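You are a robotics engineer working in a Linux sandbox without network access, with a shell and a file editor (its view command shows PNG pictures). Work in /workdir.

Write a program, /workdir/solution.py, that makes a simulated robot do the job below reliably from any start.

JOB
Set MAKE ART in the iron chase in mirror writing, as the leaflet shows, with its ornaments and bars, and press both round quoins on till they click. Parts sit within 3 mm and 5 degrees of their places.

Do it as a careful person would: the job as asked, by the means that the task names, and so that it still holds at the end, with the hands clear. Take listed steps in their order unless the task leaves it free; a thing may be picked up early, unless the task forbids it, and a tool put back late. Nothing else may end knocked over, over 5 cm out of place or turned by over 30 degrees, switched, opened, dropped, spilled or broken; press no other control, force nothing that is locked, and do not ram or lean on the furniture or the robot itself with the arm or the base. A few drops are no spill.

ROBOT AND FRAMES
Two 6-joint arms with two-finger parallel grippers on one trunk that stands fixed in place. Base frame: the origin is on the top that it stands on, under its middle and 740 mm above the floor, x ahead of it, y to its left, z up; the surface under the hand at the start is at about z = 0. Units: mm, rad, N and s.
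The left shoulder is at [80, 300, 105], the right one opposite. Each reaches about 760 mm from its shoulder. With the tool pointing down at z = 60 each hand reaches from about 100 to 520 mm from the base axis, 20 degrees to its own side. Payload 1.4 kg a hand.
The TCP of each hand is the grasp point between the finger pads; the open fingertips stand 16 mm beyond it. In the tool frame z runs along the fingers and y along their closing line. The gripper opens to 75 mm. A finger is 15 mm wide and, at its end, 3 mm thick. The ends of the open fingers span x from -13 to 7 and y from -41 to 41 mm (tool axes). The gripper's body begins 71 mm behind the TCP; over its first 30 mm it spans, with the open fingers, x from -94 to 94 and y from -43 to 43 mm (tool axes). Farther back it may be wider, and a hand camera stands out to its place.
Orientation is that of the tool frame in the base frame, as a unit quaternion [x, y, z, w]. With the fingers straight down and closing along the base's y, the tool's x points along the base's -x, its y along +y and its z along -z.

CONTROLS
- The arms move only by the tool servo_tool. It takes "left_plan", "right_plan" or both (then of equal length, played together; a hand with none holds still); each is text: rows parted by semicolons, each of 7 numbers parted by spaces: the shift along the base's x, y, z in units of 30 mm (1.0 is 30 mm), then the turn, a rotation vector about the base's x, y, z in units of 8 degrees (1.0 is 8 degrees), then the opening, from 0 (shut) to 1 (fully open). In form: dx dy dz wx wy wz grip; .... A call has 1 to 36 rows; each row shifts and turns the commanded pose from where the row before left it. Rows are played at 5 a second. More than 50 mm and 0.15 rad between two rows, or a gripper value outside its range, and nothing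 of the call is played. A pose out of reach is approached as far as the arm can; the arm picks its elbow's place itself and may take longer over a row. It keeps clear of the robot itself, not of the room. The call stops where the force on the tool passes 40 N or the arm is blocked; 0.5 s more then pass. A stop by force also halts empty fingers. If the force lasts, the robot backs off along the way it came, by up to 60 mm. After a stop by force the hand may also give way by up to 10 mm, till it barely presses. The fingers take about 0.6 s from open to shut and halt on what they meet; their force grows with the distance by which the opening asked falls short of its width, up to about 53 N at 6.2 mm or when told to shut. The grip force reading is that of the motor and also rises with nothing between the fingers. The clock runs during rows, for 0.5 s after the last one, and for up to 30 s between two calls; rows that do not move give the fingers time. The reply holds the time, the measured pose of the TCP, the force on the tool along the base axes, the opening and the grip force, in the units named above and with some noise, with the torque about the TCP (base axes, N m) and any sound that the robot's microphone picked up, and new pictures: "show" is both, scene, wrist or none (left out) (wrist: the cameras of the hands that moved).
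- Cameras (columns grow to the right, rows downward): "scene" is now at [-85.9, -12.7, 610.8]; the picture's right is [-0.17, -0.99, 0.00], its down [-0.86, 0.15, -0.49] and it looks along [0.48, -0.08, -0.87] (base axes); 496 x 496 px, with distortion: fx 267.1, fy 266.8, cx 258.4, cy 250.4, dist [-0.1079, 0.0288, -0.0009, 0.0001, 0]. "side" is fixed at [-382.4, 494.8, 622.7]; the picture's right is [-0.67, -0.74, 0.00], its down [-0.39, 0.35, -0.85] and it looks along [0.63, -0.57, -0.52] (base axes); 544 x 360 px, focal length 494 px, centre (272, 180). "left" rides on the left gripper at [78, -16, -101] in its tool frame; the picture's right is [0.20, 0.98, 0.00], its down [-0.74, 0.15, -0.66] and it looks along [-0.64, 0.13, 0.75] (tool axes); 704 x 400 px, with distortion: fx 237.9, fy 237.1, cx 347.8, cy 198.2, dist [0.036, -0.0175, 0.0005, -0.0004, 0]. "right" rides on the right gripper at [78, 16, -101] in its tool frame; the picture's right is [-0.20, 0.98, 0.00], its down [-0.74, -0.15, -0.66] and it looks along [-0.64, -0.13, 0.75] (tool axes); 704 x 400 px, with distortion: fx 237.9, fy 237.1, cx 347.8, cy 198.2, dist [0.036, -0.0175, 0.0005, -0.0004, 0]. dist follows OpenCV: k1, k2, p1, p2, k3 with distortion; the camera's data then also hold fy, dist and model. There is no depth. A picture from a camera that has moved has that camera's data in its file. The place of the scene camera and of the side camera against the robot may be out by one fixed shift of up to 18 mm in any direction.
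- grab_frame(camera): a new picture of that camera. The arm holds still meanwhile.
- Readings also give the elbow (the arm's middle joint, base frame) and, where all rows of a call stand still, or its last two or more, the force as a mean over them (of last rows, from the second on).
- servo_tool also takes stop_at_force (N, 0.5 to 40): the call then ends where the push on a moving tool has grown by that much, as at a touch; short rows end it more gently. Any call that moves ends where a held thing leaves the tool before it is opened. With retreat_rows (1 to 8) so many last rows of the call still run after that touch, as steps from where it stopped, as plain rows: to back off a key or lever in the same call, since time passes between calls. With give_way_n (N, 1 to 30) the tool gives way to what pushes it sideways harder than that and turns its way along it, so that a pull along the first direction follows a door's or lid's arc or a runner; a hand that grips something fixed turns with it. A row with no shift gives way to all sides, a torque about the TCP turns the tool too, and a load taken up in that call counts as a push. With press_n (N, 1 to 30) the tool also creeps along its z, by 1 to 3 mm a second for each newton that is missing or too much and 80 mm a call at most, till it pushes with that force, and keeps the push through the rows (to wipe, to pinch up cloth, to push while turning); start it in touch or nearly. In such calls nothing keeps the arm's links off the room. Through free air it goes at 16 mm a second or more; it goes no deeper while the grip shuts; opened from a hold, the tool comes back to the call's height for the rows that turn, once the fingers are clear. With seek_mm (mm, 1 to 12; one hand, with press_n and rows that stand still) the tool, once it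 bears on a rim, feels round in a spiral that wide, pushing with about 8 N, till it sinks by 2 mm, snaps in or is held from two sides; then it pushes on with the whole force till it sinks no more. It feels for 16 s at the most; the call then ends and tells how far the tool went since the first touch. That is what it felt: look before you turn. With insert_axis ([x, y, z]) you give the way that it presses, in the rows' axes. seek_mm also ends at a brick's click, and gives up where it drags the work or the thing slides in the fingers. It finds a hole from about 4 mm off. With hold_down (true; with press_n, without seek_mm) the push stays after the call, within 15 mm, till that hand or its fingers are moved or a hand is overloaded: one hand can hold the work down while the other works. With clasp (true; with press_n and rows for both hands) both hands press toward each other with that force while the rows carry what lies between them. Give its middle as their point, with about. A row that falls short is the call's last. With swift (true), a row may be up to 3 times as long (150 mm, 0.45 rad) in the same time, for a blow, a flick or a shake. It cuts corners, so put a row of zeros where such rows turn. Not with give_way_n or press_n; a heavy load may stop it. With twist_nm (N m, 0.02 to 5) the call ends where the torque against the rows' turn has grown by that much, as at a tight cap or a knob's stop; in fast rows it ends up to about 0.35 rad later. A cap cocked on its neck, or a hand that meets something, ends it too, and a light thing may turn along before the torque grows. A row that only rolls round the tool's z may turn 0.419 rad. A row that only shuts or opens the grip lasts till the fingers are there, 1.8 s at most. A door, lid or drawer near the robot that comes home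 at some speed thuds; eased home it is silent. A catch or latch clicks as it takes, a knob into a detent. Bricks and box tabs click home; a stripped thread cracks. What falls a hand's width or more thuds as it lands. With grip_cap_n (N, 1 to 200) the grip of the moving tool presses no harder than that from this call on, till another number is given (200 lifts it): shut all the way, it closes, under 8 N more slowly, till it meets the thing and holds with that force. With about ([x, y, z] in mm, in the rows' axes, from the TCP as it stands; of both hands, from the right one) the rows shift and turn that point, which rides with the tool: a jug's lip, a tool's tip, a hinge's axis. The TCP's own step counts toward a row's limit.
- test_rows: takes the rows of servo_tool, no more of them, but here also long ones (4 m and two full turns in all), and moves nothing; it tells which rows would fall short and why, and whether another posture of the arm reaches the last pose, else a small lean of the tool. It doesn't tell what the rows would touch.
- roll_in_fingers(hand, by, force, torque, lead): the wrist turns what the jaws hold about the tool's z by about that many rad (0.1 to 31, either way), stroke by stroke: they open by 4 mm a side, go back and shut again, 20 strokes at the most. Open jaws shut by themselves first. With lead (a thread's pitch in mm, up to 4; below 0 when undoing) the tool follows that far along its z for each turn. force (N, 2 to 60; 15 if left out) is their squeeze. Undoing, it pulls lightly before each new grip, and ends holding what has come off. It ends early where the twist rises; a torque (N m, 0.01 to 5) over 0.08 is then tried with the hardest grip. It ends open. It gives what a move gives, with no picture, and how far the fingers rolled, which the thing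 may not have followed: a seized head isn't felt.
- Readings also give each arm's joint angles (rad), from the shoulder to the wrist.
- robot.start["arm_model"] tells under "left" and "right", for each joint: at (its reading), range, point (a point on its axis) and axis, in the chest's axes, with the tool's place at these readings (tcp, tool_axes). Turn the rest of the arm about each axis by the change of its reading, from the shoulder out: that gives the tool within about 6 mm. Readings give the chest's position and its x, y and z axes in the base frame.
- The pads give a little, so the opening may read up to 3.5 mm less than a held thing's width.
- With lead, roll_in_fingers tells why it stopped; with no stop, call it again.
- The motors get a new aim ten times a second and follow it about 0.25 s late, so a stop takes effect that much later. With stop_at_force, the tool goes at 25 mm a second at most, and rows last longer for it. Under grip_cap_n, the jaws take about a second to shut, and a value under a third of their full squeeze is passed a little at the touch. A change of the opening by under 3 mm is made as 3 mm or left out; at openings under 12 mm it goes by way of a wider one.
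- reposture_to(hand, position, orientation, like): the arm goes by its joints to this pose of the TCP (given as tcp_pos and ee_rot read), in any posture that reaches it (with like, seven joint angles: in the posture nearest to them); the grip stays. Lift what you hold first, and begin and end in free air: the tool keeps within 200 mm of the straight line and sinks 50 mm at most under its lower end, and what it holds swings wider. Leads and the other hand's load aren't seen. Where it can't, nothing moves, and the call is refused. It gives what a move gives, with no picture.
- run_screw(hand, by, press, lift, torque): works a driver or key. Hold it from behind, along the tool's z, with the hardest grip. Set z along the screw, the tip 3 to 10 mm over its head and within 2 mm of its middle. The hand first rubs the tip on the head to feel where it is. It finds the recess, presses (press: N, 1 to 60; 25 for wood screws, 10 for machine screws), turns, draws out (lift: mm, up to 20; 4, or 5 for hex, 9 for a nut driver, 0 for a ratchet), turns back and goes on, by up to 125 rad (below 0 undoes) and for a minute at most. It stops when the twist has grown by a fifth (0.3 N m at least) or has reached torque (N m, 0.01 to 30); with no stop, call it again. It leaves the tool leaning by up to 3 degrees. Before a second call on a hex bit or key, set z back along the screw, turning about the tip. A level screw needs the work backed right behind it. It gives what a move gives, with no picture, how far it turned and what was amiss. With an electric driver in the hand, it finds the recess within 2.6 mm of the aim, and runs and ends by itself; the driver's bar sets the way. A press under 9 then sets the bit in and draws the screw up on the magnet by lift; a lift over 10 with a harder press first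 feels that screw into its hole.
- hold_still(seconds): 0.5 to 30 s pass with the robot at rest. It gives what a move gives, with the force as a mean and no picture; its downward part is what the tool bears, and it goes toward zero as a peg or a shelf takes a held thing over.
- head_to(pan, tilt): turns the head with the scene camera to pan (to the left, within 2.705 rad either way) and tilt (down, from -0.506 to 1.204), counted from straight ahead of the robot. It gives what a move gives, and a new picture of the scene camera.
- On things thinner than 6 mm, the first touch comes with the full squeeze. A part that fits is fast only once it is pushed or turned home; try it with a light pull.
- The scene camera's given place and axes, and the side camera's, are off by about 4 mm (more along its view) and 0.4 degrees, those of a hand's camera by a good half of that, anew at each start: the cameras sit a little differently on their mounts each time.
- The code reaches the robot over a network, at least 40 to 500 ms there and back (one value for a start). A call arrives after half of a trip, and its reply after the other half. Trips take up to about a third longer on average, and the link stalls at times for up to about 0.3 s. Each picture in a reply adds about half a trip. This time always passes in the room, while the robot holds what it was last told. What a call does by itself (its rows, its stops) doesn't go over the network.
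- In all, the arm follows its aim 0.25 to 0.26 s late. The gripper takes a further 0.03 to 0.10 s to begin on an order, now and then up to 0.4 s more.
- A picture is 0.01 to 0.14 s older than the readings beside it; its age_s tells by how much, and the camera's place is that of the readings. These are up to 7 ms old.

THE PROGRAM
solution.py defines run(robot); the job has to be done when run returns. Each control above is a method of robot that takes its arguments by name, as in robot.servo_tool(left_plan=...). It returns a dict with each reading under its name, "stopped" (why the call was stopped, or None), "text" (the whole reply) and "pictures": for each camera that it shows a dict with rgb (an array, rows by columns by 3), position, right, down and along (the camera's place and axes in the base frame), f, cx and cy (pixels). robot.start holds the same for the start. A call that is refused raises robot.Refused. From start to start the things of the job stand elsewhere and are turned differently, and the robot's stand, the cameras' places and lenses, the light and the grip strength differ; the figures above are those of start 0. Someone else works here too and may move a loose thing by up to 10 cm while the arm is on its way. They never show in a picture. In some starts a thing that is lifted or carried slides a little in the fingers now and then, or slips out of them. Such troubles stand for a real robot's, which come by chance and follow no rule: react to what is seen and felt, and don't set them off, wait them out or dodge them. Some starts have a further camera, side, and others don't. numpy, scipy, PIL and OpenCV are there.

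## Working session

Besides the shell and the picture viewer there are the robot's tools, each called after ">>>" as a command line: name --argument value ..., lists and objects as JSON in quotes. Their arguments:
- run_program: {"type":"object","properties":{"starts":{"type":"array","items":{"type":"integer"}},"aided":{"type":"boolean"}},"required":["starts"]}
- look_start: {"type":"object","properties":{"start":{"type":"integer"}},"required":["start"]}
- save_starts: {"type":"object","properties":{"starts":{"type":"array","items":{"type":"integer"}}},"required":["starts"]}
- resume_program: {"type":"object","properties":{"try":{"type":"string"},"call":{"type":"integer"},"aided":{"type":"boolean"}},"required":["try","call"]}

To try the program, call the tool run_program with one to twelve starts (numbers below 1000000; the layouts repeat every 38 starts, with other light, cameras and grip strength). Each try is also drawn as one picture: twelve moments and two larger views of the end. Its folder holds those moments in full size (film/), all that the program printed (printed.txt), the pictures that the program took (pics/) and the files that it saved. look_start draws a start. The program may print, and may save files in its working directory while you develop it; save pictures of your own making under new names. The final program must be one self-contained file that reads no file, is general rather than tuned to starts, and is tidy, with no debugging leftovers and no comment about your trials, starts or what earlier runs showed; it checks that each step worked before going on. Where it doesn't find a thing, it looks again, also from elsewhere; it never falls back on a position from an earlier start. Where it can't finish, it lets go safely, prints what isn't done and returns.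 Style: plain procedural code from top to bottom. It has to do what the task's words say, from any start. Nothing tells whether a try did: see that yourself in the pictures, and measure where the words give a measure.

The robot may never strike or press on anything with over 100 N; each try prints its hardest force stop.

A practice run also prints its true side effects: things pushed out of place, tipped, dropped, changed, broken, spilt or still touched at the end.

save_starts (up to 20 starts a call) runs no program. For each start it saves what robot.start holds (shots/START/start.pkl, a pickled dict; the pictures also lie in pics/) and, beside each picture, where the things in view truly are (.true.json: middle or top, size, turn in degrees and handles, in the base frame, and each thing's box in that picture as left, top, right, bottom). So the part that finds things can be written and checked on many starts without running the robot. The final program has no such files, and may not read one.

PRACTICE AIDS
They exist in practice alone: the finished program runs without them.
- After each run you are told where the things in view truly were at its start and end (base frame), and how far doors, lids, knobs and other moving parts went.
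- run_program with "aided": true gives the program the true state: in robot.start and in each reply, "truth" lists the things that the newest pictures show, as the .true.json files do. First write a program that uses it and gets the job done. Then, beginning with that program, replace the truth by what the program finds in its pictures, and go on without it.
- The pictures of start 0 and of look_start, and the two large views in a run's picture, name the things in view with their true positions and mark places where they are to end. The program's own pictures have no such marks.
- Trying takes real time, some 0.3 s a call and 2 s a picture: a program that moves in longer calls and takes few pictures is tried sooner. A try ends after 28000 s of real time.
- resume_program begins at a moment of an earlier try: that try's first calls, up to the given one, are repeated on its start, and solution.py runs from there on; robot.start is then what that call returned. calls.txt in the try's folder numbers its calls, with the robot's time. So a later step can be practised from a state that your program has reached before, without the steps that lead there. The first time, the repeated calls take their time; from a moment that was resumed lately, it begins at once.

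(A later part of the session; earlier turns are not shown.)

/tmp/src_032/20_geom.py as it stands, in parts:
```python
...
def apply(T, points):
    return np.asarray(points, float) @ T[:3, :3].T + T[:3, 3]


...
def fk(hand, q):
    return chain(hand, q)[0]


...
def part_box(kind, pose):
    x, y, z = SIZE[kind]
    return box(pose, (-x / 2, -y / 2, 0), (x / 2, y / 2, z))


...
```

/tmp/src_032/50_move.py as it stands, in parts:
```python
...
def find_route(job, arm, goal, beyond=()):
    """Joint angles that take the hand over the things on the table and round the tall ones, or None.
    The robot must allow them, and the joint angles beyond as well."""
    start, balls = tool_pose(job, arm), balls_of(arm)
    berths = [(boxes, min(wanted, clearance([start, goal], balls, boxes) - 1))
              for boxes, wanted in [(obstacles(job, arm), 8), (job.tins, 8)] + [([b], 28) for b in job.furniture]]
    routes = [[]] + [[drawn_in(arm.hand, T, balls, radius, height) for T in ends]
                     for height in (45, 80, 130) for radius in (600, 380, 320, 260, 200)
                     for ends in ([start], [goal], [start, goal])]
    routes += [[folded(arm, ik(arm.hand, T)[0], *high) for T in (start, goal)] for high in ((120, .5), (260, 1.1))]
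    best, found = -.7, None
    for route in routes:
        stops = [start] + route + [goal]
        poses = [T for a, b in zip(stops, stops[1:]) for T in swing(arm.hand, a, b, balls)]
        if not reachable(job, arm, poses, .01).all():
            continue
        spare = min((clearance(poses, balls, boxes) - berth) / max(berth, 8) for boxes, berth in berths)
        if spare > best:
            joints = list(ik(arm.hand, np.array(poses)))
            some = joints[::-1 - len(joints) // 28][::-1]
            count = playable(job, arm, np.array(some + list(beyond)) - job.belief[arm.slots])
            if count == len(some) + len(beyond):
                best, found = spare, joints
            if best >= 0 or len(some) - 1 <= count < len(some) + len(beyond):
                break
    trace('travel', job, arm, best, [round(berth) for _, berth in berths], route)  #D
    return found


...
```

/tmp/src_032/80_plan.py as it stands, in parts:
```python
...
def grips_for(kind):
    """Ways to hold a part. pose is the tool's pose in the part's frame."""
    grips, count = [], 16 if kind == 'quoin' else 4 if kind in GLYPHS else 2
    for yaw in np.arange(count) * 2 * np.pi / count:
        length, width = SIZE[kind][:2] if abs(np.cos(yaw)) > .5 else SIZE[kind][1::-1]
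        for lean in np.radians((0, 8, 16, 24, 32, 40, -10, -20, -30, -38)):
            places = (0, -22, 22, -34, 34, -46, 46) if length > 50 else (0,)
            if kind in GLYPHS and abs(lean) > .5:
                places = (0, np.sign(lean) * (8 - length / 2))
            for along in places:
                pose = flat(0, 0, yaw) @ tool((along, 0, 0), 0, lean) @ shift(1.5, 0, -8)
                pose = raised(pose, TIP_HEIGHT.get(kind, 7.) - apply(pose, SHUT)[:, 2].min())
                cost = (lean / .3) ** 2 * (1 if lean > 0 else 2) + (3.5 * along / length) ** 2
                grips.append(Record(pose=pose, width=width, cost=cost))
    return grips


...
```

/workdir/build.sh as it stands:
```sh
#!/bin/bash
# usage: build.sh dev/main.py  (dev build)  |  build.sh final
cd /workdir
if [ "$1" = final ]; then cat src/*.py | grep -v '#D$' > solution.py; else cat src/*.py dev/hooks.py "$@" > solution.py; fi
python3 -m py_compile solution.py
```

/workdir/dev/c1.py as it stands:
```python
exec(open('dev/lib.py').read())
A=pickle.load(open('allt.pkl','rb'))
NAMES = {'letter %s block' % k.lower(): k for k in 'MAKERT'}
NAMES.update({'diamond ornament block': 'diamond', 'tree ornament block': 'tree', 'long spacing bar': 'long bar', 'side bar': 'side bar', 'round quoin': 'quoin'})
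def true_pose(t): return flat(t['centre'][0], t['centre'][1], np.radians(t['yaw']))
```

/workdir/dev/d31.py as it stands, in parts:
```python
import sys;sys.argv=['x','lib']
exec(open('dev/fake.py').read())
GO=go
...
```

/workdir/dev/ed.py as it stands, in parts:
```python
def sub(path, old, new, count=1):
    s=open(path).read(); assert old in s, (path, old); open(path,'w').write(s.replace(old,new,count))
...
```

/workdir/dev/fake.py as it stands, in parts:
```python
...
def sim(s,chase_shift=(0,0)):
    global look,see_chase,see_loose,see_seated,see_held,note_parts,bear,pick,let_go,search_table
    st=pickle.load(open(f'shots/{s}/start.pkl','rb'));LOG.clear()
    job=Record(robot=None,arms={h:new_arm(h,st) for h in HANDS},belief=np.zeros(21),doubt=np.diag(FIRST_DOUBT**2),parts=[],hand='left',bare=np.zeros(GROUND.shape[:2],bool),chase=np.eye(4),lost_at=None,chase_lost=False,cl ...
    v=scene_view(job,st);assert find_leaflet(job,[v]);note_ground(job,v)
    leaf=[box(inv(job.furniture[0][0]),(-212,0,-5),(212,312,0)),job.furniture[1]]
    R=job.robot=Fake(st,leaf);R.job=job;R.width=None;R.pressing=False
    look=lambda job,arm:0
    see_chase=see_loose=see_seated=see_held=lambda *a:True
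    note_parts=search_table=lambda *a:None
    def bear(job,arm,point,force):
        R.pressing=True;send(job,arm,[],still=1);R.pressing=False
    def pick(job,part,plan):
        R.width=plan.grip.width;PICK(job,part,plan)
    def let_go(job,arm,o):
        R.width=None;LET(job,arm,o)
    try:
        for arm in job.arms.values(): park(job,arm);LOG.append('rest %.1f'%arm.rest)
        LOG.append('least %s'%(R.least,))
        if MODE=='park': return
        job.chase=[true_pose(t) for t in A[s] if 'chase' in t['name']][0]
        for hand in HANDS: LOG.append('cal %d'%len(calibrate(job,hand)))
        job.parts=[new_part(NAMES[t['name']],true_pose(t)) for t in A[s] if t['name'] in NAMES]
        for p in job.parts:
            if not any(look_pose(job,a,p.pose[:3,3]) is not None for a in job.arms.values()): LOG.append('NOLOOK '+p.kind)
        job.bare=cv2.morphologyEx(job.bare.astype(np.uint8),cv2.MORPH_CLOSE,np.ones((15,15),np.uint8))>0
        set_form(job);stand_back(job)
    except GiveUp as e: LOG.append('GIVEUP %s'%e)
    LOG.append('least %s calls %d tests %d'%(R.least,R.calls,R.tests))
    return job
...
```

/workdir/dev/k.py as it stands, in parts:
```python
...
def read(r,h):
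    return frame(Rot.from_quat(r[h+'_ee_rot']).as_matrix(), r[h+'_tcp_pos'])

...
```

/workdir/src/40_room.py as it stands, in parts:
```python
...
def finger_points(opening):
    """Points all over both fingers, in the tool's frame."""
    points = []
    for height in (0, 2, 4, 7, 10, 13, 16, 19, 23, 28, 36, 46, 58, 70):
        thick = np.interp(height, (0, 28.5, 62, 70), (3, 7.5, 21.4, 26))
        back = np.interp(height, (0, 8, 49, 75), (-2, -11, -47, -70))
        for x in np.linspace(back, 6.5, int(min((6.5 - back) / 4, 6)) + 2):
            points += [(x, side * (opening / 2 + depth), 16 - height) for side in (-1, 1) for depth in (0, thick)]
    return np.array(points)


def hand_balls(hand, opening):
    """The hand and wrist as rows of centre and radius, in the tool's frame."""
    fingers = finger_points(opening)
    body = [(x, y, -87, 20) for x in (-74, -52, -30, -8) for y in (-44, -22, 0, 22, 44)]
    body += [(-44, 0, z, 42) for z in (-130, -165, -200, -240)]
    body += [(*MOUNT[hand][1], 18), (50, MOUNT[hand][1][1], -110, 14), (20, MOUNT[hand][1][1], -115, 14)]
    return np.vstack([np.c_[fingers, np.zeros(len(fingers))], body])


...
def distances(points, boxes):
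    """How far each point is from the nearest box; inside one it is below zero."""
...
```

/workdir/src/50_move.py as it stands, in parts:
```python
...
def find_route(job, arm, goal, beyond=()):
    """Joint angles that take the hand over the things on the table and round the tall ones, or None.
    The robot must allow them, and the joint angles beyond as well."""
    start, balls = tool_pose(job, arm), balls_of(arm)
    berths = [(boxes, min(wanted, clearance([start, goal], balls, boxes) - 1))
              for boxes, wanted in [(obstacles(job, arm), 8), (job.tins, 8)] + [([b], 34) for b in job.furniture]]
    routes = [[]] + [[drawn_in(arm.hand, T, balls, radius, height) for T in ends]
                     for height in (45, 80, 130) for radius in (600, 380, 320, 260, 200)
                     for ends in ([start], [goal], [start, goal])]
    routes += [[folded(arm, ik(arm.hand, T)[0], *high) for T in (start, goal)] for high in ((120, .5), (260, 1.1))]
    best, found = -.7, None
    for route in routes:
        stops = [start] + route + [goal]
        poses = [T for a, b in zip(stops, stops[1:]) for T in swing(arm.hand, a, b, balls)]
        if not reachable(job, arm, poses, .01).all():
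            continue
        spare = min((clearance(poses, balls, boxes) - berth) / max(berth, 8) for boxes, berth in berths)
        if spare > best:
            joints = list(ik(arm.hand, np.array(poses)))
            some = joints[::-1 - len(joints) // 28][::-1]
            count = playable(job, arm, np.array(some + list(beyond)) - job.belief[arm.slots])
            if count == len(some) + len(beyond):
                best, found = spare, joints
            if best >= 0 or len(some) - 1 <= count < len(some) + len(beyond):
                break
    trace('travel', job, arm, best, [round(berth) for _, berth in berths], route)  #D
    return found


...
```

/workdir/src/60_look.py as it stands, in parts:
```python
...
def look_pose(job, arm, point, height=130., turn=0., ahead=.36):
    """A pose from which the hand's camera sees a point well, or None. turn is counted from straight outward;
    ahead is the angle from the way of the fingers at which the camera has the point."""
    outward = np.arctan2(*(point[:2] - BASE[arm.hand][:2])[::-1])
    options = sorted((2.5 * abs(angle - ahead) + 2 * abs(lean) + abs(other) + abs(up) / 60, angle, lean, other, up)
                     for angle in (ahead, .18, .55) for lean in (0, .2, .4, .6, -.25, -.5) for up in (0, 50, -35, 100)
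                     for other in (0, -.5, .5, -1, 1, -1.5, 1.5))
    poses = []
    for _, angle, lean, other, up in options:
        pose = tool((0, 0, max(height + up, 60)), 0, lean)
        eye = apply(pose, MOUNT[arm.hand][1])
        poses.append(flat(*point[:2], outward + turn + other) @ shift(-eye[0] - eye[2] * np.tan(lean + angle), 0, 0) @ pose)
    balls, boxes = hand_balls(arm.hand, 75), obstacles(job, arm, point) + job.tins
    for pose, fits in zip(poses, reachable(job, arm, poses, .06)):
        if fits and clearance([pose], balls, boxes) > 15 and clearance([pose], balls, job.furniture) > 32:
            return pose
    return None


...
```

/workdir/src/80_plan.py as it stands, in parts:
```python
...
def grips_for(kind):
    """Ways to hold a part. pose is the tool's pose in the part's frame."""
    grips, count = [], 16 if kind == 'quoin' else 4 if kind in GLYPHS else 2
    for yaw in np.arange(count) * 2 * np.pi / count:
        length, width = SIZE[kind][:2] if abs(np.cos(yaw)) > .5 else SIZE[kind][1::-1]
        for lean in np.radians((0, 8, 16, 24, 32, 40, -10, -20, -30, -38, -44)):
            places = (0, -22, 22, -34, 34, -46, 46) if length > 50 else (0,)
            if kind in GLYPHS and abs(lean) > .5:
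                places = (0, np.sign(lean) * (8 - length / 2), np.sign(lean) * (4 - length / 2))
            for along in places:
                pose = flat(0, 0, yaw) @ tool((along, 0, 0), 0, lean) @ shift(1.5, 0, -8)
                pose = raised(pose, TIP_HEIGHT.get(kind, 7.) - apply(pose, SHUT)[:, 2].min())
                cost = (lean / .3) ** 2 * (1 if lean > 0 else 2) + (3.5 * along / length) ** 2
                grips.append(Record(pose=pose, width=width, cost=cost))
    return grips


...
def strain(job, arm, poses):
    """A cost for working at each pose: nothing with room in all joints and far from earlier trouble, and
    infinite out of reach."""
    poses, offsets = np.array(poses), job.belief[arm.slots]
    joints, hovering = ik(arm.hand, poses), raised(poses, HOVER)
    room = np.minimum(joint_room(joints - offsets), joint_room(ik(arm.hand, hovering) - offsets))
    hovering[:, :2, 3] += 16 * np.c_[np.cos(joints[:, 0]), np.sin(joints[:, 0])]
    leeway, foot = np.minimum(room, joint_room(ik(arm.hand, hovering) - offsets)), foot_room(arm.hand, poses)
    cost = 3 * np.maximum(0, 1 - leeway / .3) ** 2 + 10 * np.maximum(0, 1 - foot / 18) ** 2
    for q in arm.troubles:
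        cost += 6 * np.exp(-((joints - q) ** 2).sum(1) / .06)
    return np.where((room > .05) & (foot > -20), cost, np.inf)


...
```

```bash
cd /workdir && python3 - <<'E'
exec(open('dev/ed.py').read())
sub('src/80_plan.py','-10, -20, -30, -38, -44))','-10, -20, -30, -38))')
sub('src/40_room.py','''    body += [(-44, 0, z, 42)''','''    body += [(x, y, -66, 2) for x in (-96, -82) for y in (-43, -22, 0, 22, 43)]
    body += [(-44, 0, z, 42)''')
sub('src/80_plan.py','''        cost += 6 * np.exp(-((joints - q) ** 2).sum(1) / .06)
''','''        apart = ((joints - q) ** 2).sum(1)
        cost += 6 * np.exp(-apart / .06) + 6 * np.exp(-apart / .0002)
''')
E
cat > dev/l5.py <<'E'
exec(open('dev/c1.py').read())
for run in sys.argv[1:]:
    T=pickle.load(open(f'runs/{run}/truths.pkl','rb'));D={d[-1]:d for d in pickle.load(open(f'runs/{run}/data.pkl','rb'))}
    job=Record(**pickle.load(open(sorted(glob.glob(f'runs/{run}/state_*.pkl'))[-1],'rb')))
    last=[]
    for call,pics,truth in T:
        now=[(t['name'],np.array(t['centre'][:2]),t) for t in truth if t['name'] in NAMES and t['foot_top_z'][0]<1]
        for n,p,t in now:
            old=[np.linalg.norm(p-q) for m,q,_ in last if m==n]
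            if old and 1.5<min(old)<15:
                out=[]
                for c in range(call-3,call+1):
                    if c in D:
                        h=D[c][0];P=fk(h,D[c][1]+job.belief[job.arms[h].slots]);B=hand_balls(h,50)
                        d=distances(apply(P,B[:,:3]),[part_box(NAMES[n],true_pose(t))])-B[:,3]
                        out.append((c,P[:3,3].round(),round(np.degrees(np.arccos(-P[2,2]))),d.min().round(),B[d.argmin()]))
                print(run,call,n,p,min(old).round(1),out[-2:])
        last=[x for x in last if not any(x[0]==n and np.linalg.norm(x[1]-p)<15 for n,p,_ in now)]+now
E
python3 dev/l5.py 034_start28 034_start66 034_start104
```

```text
034_start28 93 letter a block [149. 292.] 2.0 [(92, array([149., 296.,  24.]), 29, np.float64(5.0), array([-12.9, -25. ,  -3. ,   0. ])), (93, array([150., 296.,  24.]), 29, np.float64(5.0), array([-16.78, -25.  ,  -3.  ,   0.  ]))]
034_start28 105 letter a block [300. 255.] 8.1 [(104, array([219., 200.,  22.]), 29, np.float64(11.0), array([-54.96, -44.74, -42.  ,   0.  ])), (105, array([219., 200.,  22.]), 30, np.float64(10.0), array([-54.96, -44.74, -42.  ,   0.  ]))]
034_start66 113 letter r block [189.  93.] 5.8 [(112, array([219., 201.,  23.]), 29, np.float64(11.0), array([-96.,  43., -66.,   2.])), (113, array([219., 201.,  24.]), 29, np.float64(12.0), array([-96.,  43., -66.,   2.]))]
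034_start104 97 letter a block [300. 255.] 8.1 [(96, array([218., 201.,  21.]), 29, np.float64(10.0), array([-54.96, -44.74, -42.  ,   0.  ])), (97, array([218., 201.,  21.]), 29, np.float64(10.0), array([-54.96, -44.74, -42.  ,   0.  ]))]
```

```bash
cd /workdir && python3 - <<'E'
exec(open('dev/ed.py').read())
sub('src/40_room.py','''    body += [(x, y, -66, 2) for x in (-96, -82) for y in (-43, -22, 0, 22, 43)]
''','')
sub('src/40_room.py','28, 36, 46, 58, 70):','28, 36, 46, 52, 59, 70):')
sub('src/40_room.py','np.interp(height, (0, 8, 49, 75), (-2, -11, -47, -70))','np.interp(height, (0, 8, 36, 46, 59, 70), (-2, -11, -37, -52, -80, -92))')
sub('src/50_move.py','[([b], 34) for b','[([b], 28) for b')
sub('src/60_look.py','job.furniture) > 32:','job.furniture) > 26:')
sub('dev/fake.py',"chase_lost=False,clicked=False)","chase_lost=False,clicked=False)")
E
export OMP_NUM_THREADS=1 OPENBLAS_NUM_THREADS=1; (timeout 570 python3 dev/fake.py all $(seq 0 2 37) > /tmp/f0.txt 2>&1 & timeout 570 python3 dev/fake.py all $(seq 1 2 37) > /tmp/f1.txt 2>&1; wait); cat /tmp/f0.txt /tmp/f1.txt | sort -n | cut -c1-420
```

```text
0 rest 0.6 rest -0.6 least (np.float64(118.6), 2, 'right') cal 5 cal 5 M:r2 A:r1 K:l1 E:l0 long:r0 diam:l2 A:l2 R:r10> R:r0 T:l1 tree:l0 long:r2 side:r1 quoi:r0 quoi:r0 least (np.float64(26.4), 66, 'left') calls 394 tests 127 56s
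1 rest 0.6 rest -0.6 least (np.float64(203.0), 2, 'right') cal 5 cal 5 M:l0 A:l0 K:l0 E:l0 long:l0 diam:l1 A:l2 R:l1 T:l0 tree:l0 long:l2 side:l2 quoi:l0 quoi:l1 least (np.float64(28.9), 259, 'left') calls 386 tests 114 57s
2 rest 0.6 rest -0.6 least (np.float64(157.1), 2, 'right') cal 5 cal 5 M:l4> M:r0 A:l2 K:l1 E:l4> E:l1 long:r0 diam:l2 A:l4 R:l4> R:r0 T:l1 tree:l0 long:l2 side:r2 quoi:r1 quoi:r1 least (np.float64(31.7), 174, 'left') calls 419 tests 125 56s
3 rest 0.6 rest -0.6 least (np.float64(165.8), 2, 'right') cal 5 cal 5 M:l2 A:l0 K:l0 E:l0 long:l1 diam:l11> diam:l0 A:l1 R:l0 T:l0 tree:l2 long:r3 side:l3 quoi:r2 quoi:r1 least (np.float64(21.1), 98, 'left') calls 412 tests 134 53s
4 rest 0.6 rest -0.6 least (np.float64(23.8), 2, 'right') cal 5 cal 5 M:l3 A:l0 K:l0 E:l1 long:l0 diam:l0 A:l3 R:l0 T:l16> T:l0 tree:l2 long:l2 side:r3 quoi:r0 quoi:l0 least (np.float64(23.8), 2, 'right') calls 389 tests 85 71s
5 rest 0.6 rest -0.6 least (np.float64(178.7), 2, 'right') cal 5 cal 5 M:l0 A:l0 K:l0 E:l0 long:l0 diam:l0 A:l1 R:l0 T:l2 tree:l1 long:l2 side:l1 quoi:l0 (route l -0.70) CANNOT work at left [240.3  206.83  30.26] [-0.54 -0.43  0.98 -0.93  0 quoi:l3 least (np.float64(20.5), 108, 'left') calls 414 tests 165 56s
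6 rest 0.6 rest -0.6 least (np.float64(158.5), 2, 'right') cal 5 cal 5 M:r0 A:r1 K:r0 E:l4> E:r0 long:r0 diam:l4> diam:r0 A:l3> A:r0 R:l5> R:r0 T:l4> T:r0 tree:l4> tree:r0 long:r2 side:r2 quoi:r0 quoi:r0 least (np.float64(55.0), 244, 'left') calls 468 tests 115 62s
7 rest 0.6 rest -0.6 least (np.float64(144.6), 2, 'right') cal 5 cal 5 M:r0 A:l4> A:r0 K:r3 E:l4> E:r1 long:r0 diam:l6> diam:r0 A:l4> A:r0 R:r0 T:l4 tree:r0 long:r2 side:r1 quoi:r0 quoi:r0 least (np.float64(19.7), 176, 'left') calls 426 tests 107 51s
8 rest 0.6 rest -0.6 least (np.float64(159.0), 2, 'right') cal 5 cal 5 M:r0 A:r1 K:l4> K:r0 E:l4> E:r0 long:r0 diam:l4> diam:r0 A:r1 R:r0 T:r1 tree:l3> tree:r0 long:r2 side:r1 quoi:r0 quoi:r1 least (np.float64(36.3), 174, 'left') calls 432 tests 118 61s
9 rest 0.6 rest -0.6 least (np.float64(114.0), 2, 'right') cal 5 cal 5 M:r0 A:r2 K:l1 E:l1 long:r0 diam:l2 A:l1 R:l1 T:l1 tree:l0 long:r2 side:r2 quoi:r1 quoi:r1 least (np.float64(34.7), 88, 'left') calls 385 tests 87 44s
10 rest 0.6 rest -0.6 least (np.float64(126.5), 2, 'right') cal 5 cal 5 M:l4> M:r0 A:r0 K:l4> K:r0 E:r0 long:r0 diam:r0 A:l4> A:r0 R:r0 T:l3> T:r0 tree:l2 long:r2 side:r3 quoi:r0 quoi:r0 least (np.float64(44.9), 357, 'right') calls 455 tests 119 57s
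11 rest 0.6 rest -0.6 least (np.float64(20.7), 2, 'right') cal 5 cal 5 M:l1 A:l1 K:l1 E:l5> E:l0 long:l1 diam:l0 A:l0 R:l0 T:l9> T:l0 tree:l8> tree:l0 long:l2 side:r5> side:l2 quoi:l1 quoi:r0 least (np.float64(20.7), 2, 'right') calls 440 tests 94 78s
12 rest 0.6 rest -0.6 least (np.float64(142.5), 2, 'right') cal 5 cal 5 M:r2 A:l4> A:r0 K:r8> K:r0 E:l4> E:r0 long:r0 diam:r0 A:l7> A:r0 R:l3 T:r1 tree:r1 long:r1 side:r1 quoi:r0 quoi:r0 least (np.float64(22.2), 79, 'right') calls 432 tests 120 58s
13 rest 0.6 rest -0.6 least (np.float64(140.1), 2, 'right') cal 5 cal 5 M:l1 A:l1 K:l0 E:l1 long:r0 diam:l0 A:l0 R:l0 T:l0 tree:l0 long:l2 side:r2 quoi:r0 quoi:r1 least (np.float64(41.3), 69, 'left') calls 400 tests 333 76s
14 rest 0.6 rest -0.6 least (np.float64(139.8), 2, 'right') cal 5 cal 5 M:r0 A:r0 K:r0 E:r0 long:r0 diam:r6 A:r3 R:r4 T:l4 tree:r1 long:r2 side:r1 quoi:r0 quoi:r1 least (np.float64(35.1), 342, 'right') calls 388 tests 196 47s
15 rest 0.6 rest -0.6 least (np.float64(300.5), 1, 'left') cal 5 cal 5 M:r0 A:r0 K:r0 E:r0 long:r0 diam:r0 A:r0 R:r0 T:r1 tree:r3 long:r2 side:r1 quoi:r0 quoi:r0 least (np.float64(25.9), 250, 'right') calls 385 tests 61 43s
16 rest 0.6 rest -0.6 least (np.float64(153.0), 2, 'right') cal 5 cal 5 M:l1 A:l0 K:l2 E:l1 long:r1 diam:l1 A:l4 R:r1 T:l1 tree:r0 long:r2 side:r2 quoi:r0 quoi:r0 least (np.float64(34.6), 369, 'right') calls 387 tests 76 44s
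17 rest 0.6 rest -0.6 least (np.float64(286.3), 1, 'left') cal 5 cal 5 M:r0 A:r0 K:r0 E:r0 long:r0 diam:r0 A:r1 R:r0 T:r0 tree:r0 long:r4 side:r3 quoi:r0 quoi:r1 least (np.float64(47.3), 361, 'right') calls 379 tests 74 45s
18 rest 0.6 rest -0.6 least (np.float64(147.1), 1, 'left') cal 5 cal 5 M:r2 A:l2 K:l1 E:r1 long:r0 diam:l2 A:l1 R:l1 T:l1 tree:l0 long:r2 side:r2 quoi:r1 quoi:r2 least (np.float64(29.8), 222, 'left') calls 377 tests 80 44s
19 rest 0.6 rest -0.6 least (np.float64(52.3), 1, 'left') cal 5 cal 5 M:r0 A:r0 K:r0 E:r2 long:r0 diam:r0 A:r1 R:r0 T:r1 tree:l4> tree:r0 long:r4 side:r3 quoi:r2 (route r -0.70) CANNOT work at right [ 313.01 -241.67   29.43] [ 0.08 -0.38  1.05 -1.2 quoi:r6 least (np.float64(51.3), 252, 'left') calls 400 tests 68 50s
```

```bash
cd /workdir && export OMP_NUM_THREADS=1 OPENBLAS_NUM_THREADS=1; (timeout 575 python3 dev/fake.py all $(seq 20 2 37) > /tmp/f0.txt 2>&1 & timeout 575 python3 dev/fake.py all $(seq 21 2 37) > /tmp/f1.txt 2>&1; wait); cat /tmp/f0.txt /tmp/f1.txt | sort -n | sed 's/np.float64//g; s/rest 0.6 rest -0.6//' | cut -c1-520
```

```text
20 rest 0.6 rest -0.9 least ((-29.6), 2, 'right') cal 5 cal 5 M:l1 A:l1 K:l0 E:r0 long:r0 diam:l1 A:l9> A:l0 R:l0 T:l0 tree:l0 long:r3 side:r1 quoi:r0 (route r -0.20) quoi:r18> (route r -0.21) (route r -0.14) quoi:l0 least ((-29.6), 2, 'right') calls 413 tests 305 102s
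21  least ((240.4), 2, 'right') cal 5 cal 5 M:l0 A:l0 K:l0 E:l4 long:l0 diam:l0 A:l0 R:l0 T:l0 tree:l0 long:l2 side:l1 quoi:l0 quoi:l2 least ((26.8), 196, 'left') calls 424 tests 267 49s
22  least ((161.3), 2, 'right') cal 5 cal 5 M:l2 A:r0 K:r1 E:l1 long:r0 diam:l1 A:l8> A:r0 R:l1 T:l1 tree:l0 long:r2 side:r1 quoi:r1 quoi:r1 least ((13.1), 175, 'left') calls 383 tests 92 45s
23  least ((136.4), 2, 'right') cal 5 cal 5 M:r0 A:r3 K:r0 E:r1 long:r0 diam:r0 A:l5> A:r0 R:r0 T:l2 tree:l1 long:r2 side:r1 quoi:r0 quoi:r1 least ((37.3), 380, 'right') calls 403 tests 90 51s
24  least ((148.6), 2, 'right') cal 5 cal 5 M:l4> M:r0 A:r1 K:r1 E:r2 long:r0 diam:l4> diam:r0 A:r1 R:l4> R:r0 T:r0 tree:r3> tree:r0 long:r4 side:r1 quoi:r0 quoi:r0 least ((62.3), 230, 'left') calls 430 tests 155 58s
25  least ((97.1), 2, 'right') cal 5 cal 5 M:l4> M:r0 A:l1 K:l0 E:l0 long:r0 diam:l1 A:l0 R:l0 T:l0 tree:l1 long:r2 side:r2 quoi:r1 quoi:r0 least ((31.0), 266, 'left') calls 389 tests 117 47s
26  least ((141.0), 2, 'right') cal 5 cal 5 M:r0 A:l2 K:l1 E:l1 long:r0 diam:r3 A:l1 R:r0 T:r0 tree:l1 long:l2 side:r2 quoi:r1 quoi:r0 least ((18.2), 17, 'right') calls 378 tests 86 44s
27  least ((153.4), 2, 'right') cal 5 cal 5 M:l1 A:r1 K:l1 E:l1 long:r0 diam:r0 A:r1 R:r1 T:l2 tree:r0 long:r2 side:r1 quoi:r0 quoi:r0 least ((40.7), 223, 'left') calls 380 tests 221 50s
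28  least ((152.5), 1, 'left') cal 5 cal 5 M:l1 A:l0 K:r0 E:l1 long:r0 diam:r7 A:l11> A:l0 R:r1 T:l1 tree:l2 long:r2 side:r2 quoi:r1 quoi:r2 least ((56.9), 18, 'left') calls 394 tests 106 46s
29  least ((113.3), 2, 'right') cal 5 cal 5 M:r0 A:r2 K:r0 E:l13> E:r1 long:r0 diam:r0 A:l2 R:l2 T:l1 tree:l0 long:r2 side:r1 quoi:r0 quoi:r0 least ((54.6), 136, 'right') calls 411 tests 111 51s
30  least ((141.6), 1, 'left') cal 5 cal 5 M:l4 A:l1 K:l0 E:l1 long:l0 diam:l0 A:l1 R:r6> R:l0 T:l0 tree:l0 long:r2 side:r5> side:l2 quoi:l2 quoi:r1 least ((37.2), 196, 'right') calls 410 tests 98 47s
31  least ((175.6), 2, 'right') cal 5 cal 5 M:r0 A:r1 K:l4> K:r0 E:r0 long:r0 diam:l2 A:l2 R:l4> R:r0 T:r0 tree:l4> tree:r0 long:r2 side:r2 quoi:r0 quoi:r0 least ((45.9), 408, 'right') calls 426 tests 100 48s
32  least ((17.7), 2, 'right') cal 5 cal 5 M:l4 A:l0 K:l2 E:l6 long:l0 diam:l0 A:l0 R:l6 T:l0 tree:l0 long:l2 side:l4 quoi:l0 quoi:r1 least ((17.7), 2, 'right') calls 407 tests 65 64s
33  least ((145.4), 2, 'right') cal 5 cal 5 M:r0 A:r2 K:l4> K:r0 E:r0 long:r0 diam:r3 A:l4> A:r0 R:r3 T:l3> T:r0 tree:r1 long:r2 side:r1 quoi:r0 quoi:r0 least ((47.7), 229, 'right') calls 426 tests 88 55s
34  least ((164.1), 1, 'left') cal 5 cal 5 M:l1 A:l4> A:l0 K:l0 E:l0 long:l0 diam:l0 A:l6> A:l0 R:l4> R:l0 T:l2 tree:l0 long:r3 side:r5> side:l2 quoi:l0 quoi:l0 least ((48.0), 42, 'left') calls 447 tests 91 60s
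35  least ((155.0), 2, 'right') cal 5 cal 5 M:r2 A:l1 K:l1 E:l0 long:r1 diam:r0 A:l1 R:l1 T:l0 tree:r1 long:r2 side:r2 quoi:l0 quoi:r0 least ((37.3), 204, 'left') calls 386 tests 82 43s
36  least ((291.5), 1, 'left') cal 5 cal 5 M:r0 A:r1 K:r0 E:r0 long:r0 diam:r11 A:r2 R:r4> R:r0 T:r0 tree:r0 long:r2 side:r3 quoi:r0 quoi:r0 least ((39.2), 211, 'right') calls 406 tests 64 43s
37  least ((155.8), 1, 'left') cal 5 cal 5 M:l5> M:r1 A:l1 K:l0 E:l0 long:l0 diam:l0 A:l0 R:l0 T:l3 tree:l0 long:r11 side:r4 quoi:l2 quoi:r1 least ((44.7), 315, 'right') calls 417 tests 100 44s
```

```bash
cd /workdir && python3 - <<'E'
exec(open('dev/c1.py').read())
st=pickle.load(open('shots/20/start.pkl','rb'));print(st['right_tcp_pos'],st['right_ee_rot'],st['left_tcp_pos'])
ims=[cv2.imread(f) for f in sorted(glob.glob('shots/20/pics/*scene.png')+glob.glob('shots/20/pics/*right.png'))]
H=max(i.shape[0] for i in ims);cv2.imwrite('v/a.png',np.hstack([cv2.copyMakeBorder(i,0,H-i.shape[0],0,0,0) for i in ims]))
E
head -12 runs/034_start20/trace.txt | cut -c1-200
```

```text
[239.5, -467.0, 133.9] [0.007, 1.0, -0.013, 0.007] [397.9, 295.3, 110.1]
[0 0s]  look #0 scene
[0 0s] leaflet found [ 376.21 -169.24   -2.4 ] 1.2114027
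[1 0s] TEXT test_rows ['every row is in reach']
[1 0s]  travel left 6.68 [8, 8, 34, 34] 0
[2 0s] TEXT test_rows ['every row is in reach']
[3 4s]   send left [211.56 404.78 139.35] lag [ 4. -7.  7.  6.  5.  6.] F [2.27, 0.65, 1.83] open 75.1 0.0
[4 6s]   send left [211.51 404.74 139.25] lag [ 4. -6.  6.  6.  4.  6.] F [1.8, 0.69, 1.19] open 75.1 0.1
[6 6s] TEXT test_rows ['every row is in reach']
[6 6s]  travel right 1.12 [-23, 8, -22, -23] 0
[7 6s] TEXT test_rows ['every row is in reach']
[8 9s]   send right [ 174.37 -445.1   139.25] lag [ -0.  -3.   4.  -2.   2. -13.] F [2.56, -1.01, 1.89] open 75.1 0.0
[9 11s]   send right [ 174.37 -445.1   139.15] lag [ -0.  -3.   4.  -2.   2. -12.] F [1.77, -0.98, 1.78] open 75.1 0.1
```

View /workdir/v/a.png

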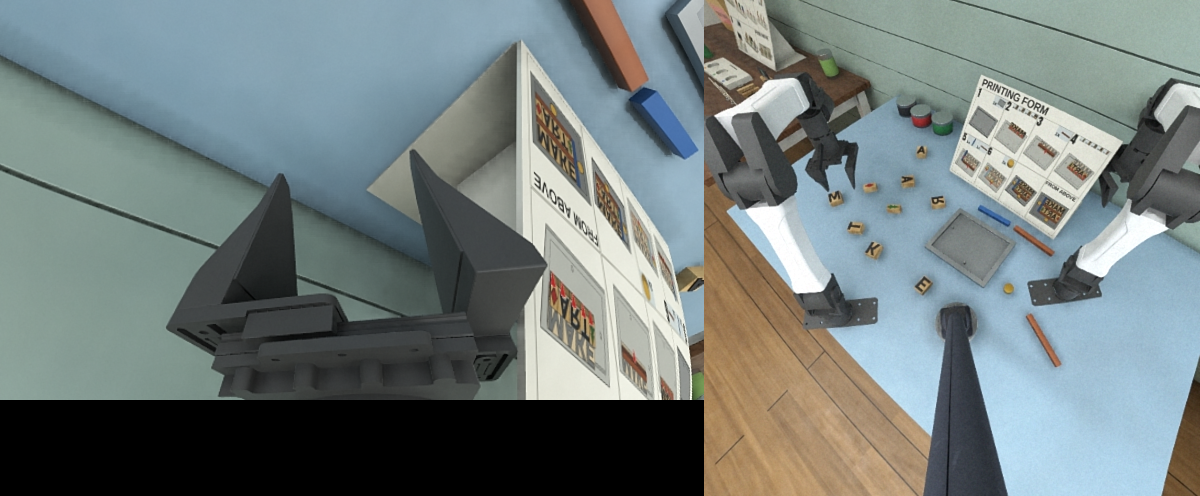

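```bash
cd /workdir && ./build.sh dev/main.py && wc -l solution.py src/*.py && cat dev/main.py | head -80 && ls
```

```text
  2051 solution.py
    78 src/10_head.py
   124 src/20_geom.py
   235 src/30_edges.py
   105 src/40_room.py
   311 src/50_move.py
   203 src/60_look.py
   277 src/70_find.py
   199 src/80_plan.py
   198 src/85_work.py
    92 src/87_quoin.py
   168 src/90_run.py
  4041 total
RESUME = None
def resumed(job):
    return load_job(job.robot, RESUME) if RESUME else job
__pycache__
allt.pkl
build.sh
dev
fing.pkl
leaflets.pkl
parts.pkl
parts2.pkl
pics
rect.py
runs
shots
solution.py
src
start0
stats.py
t.sh
v
views.pkl
views2.pkl
```

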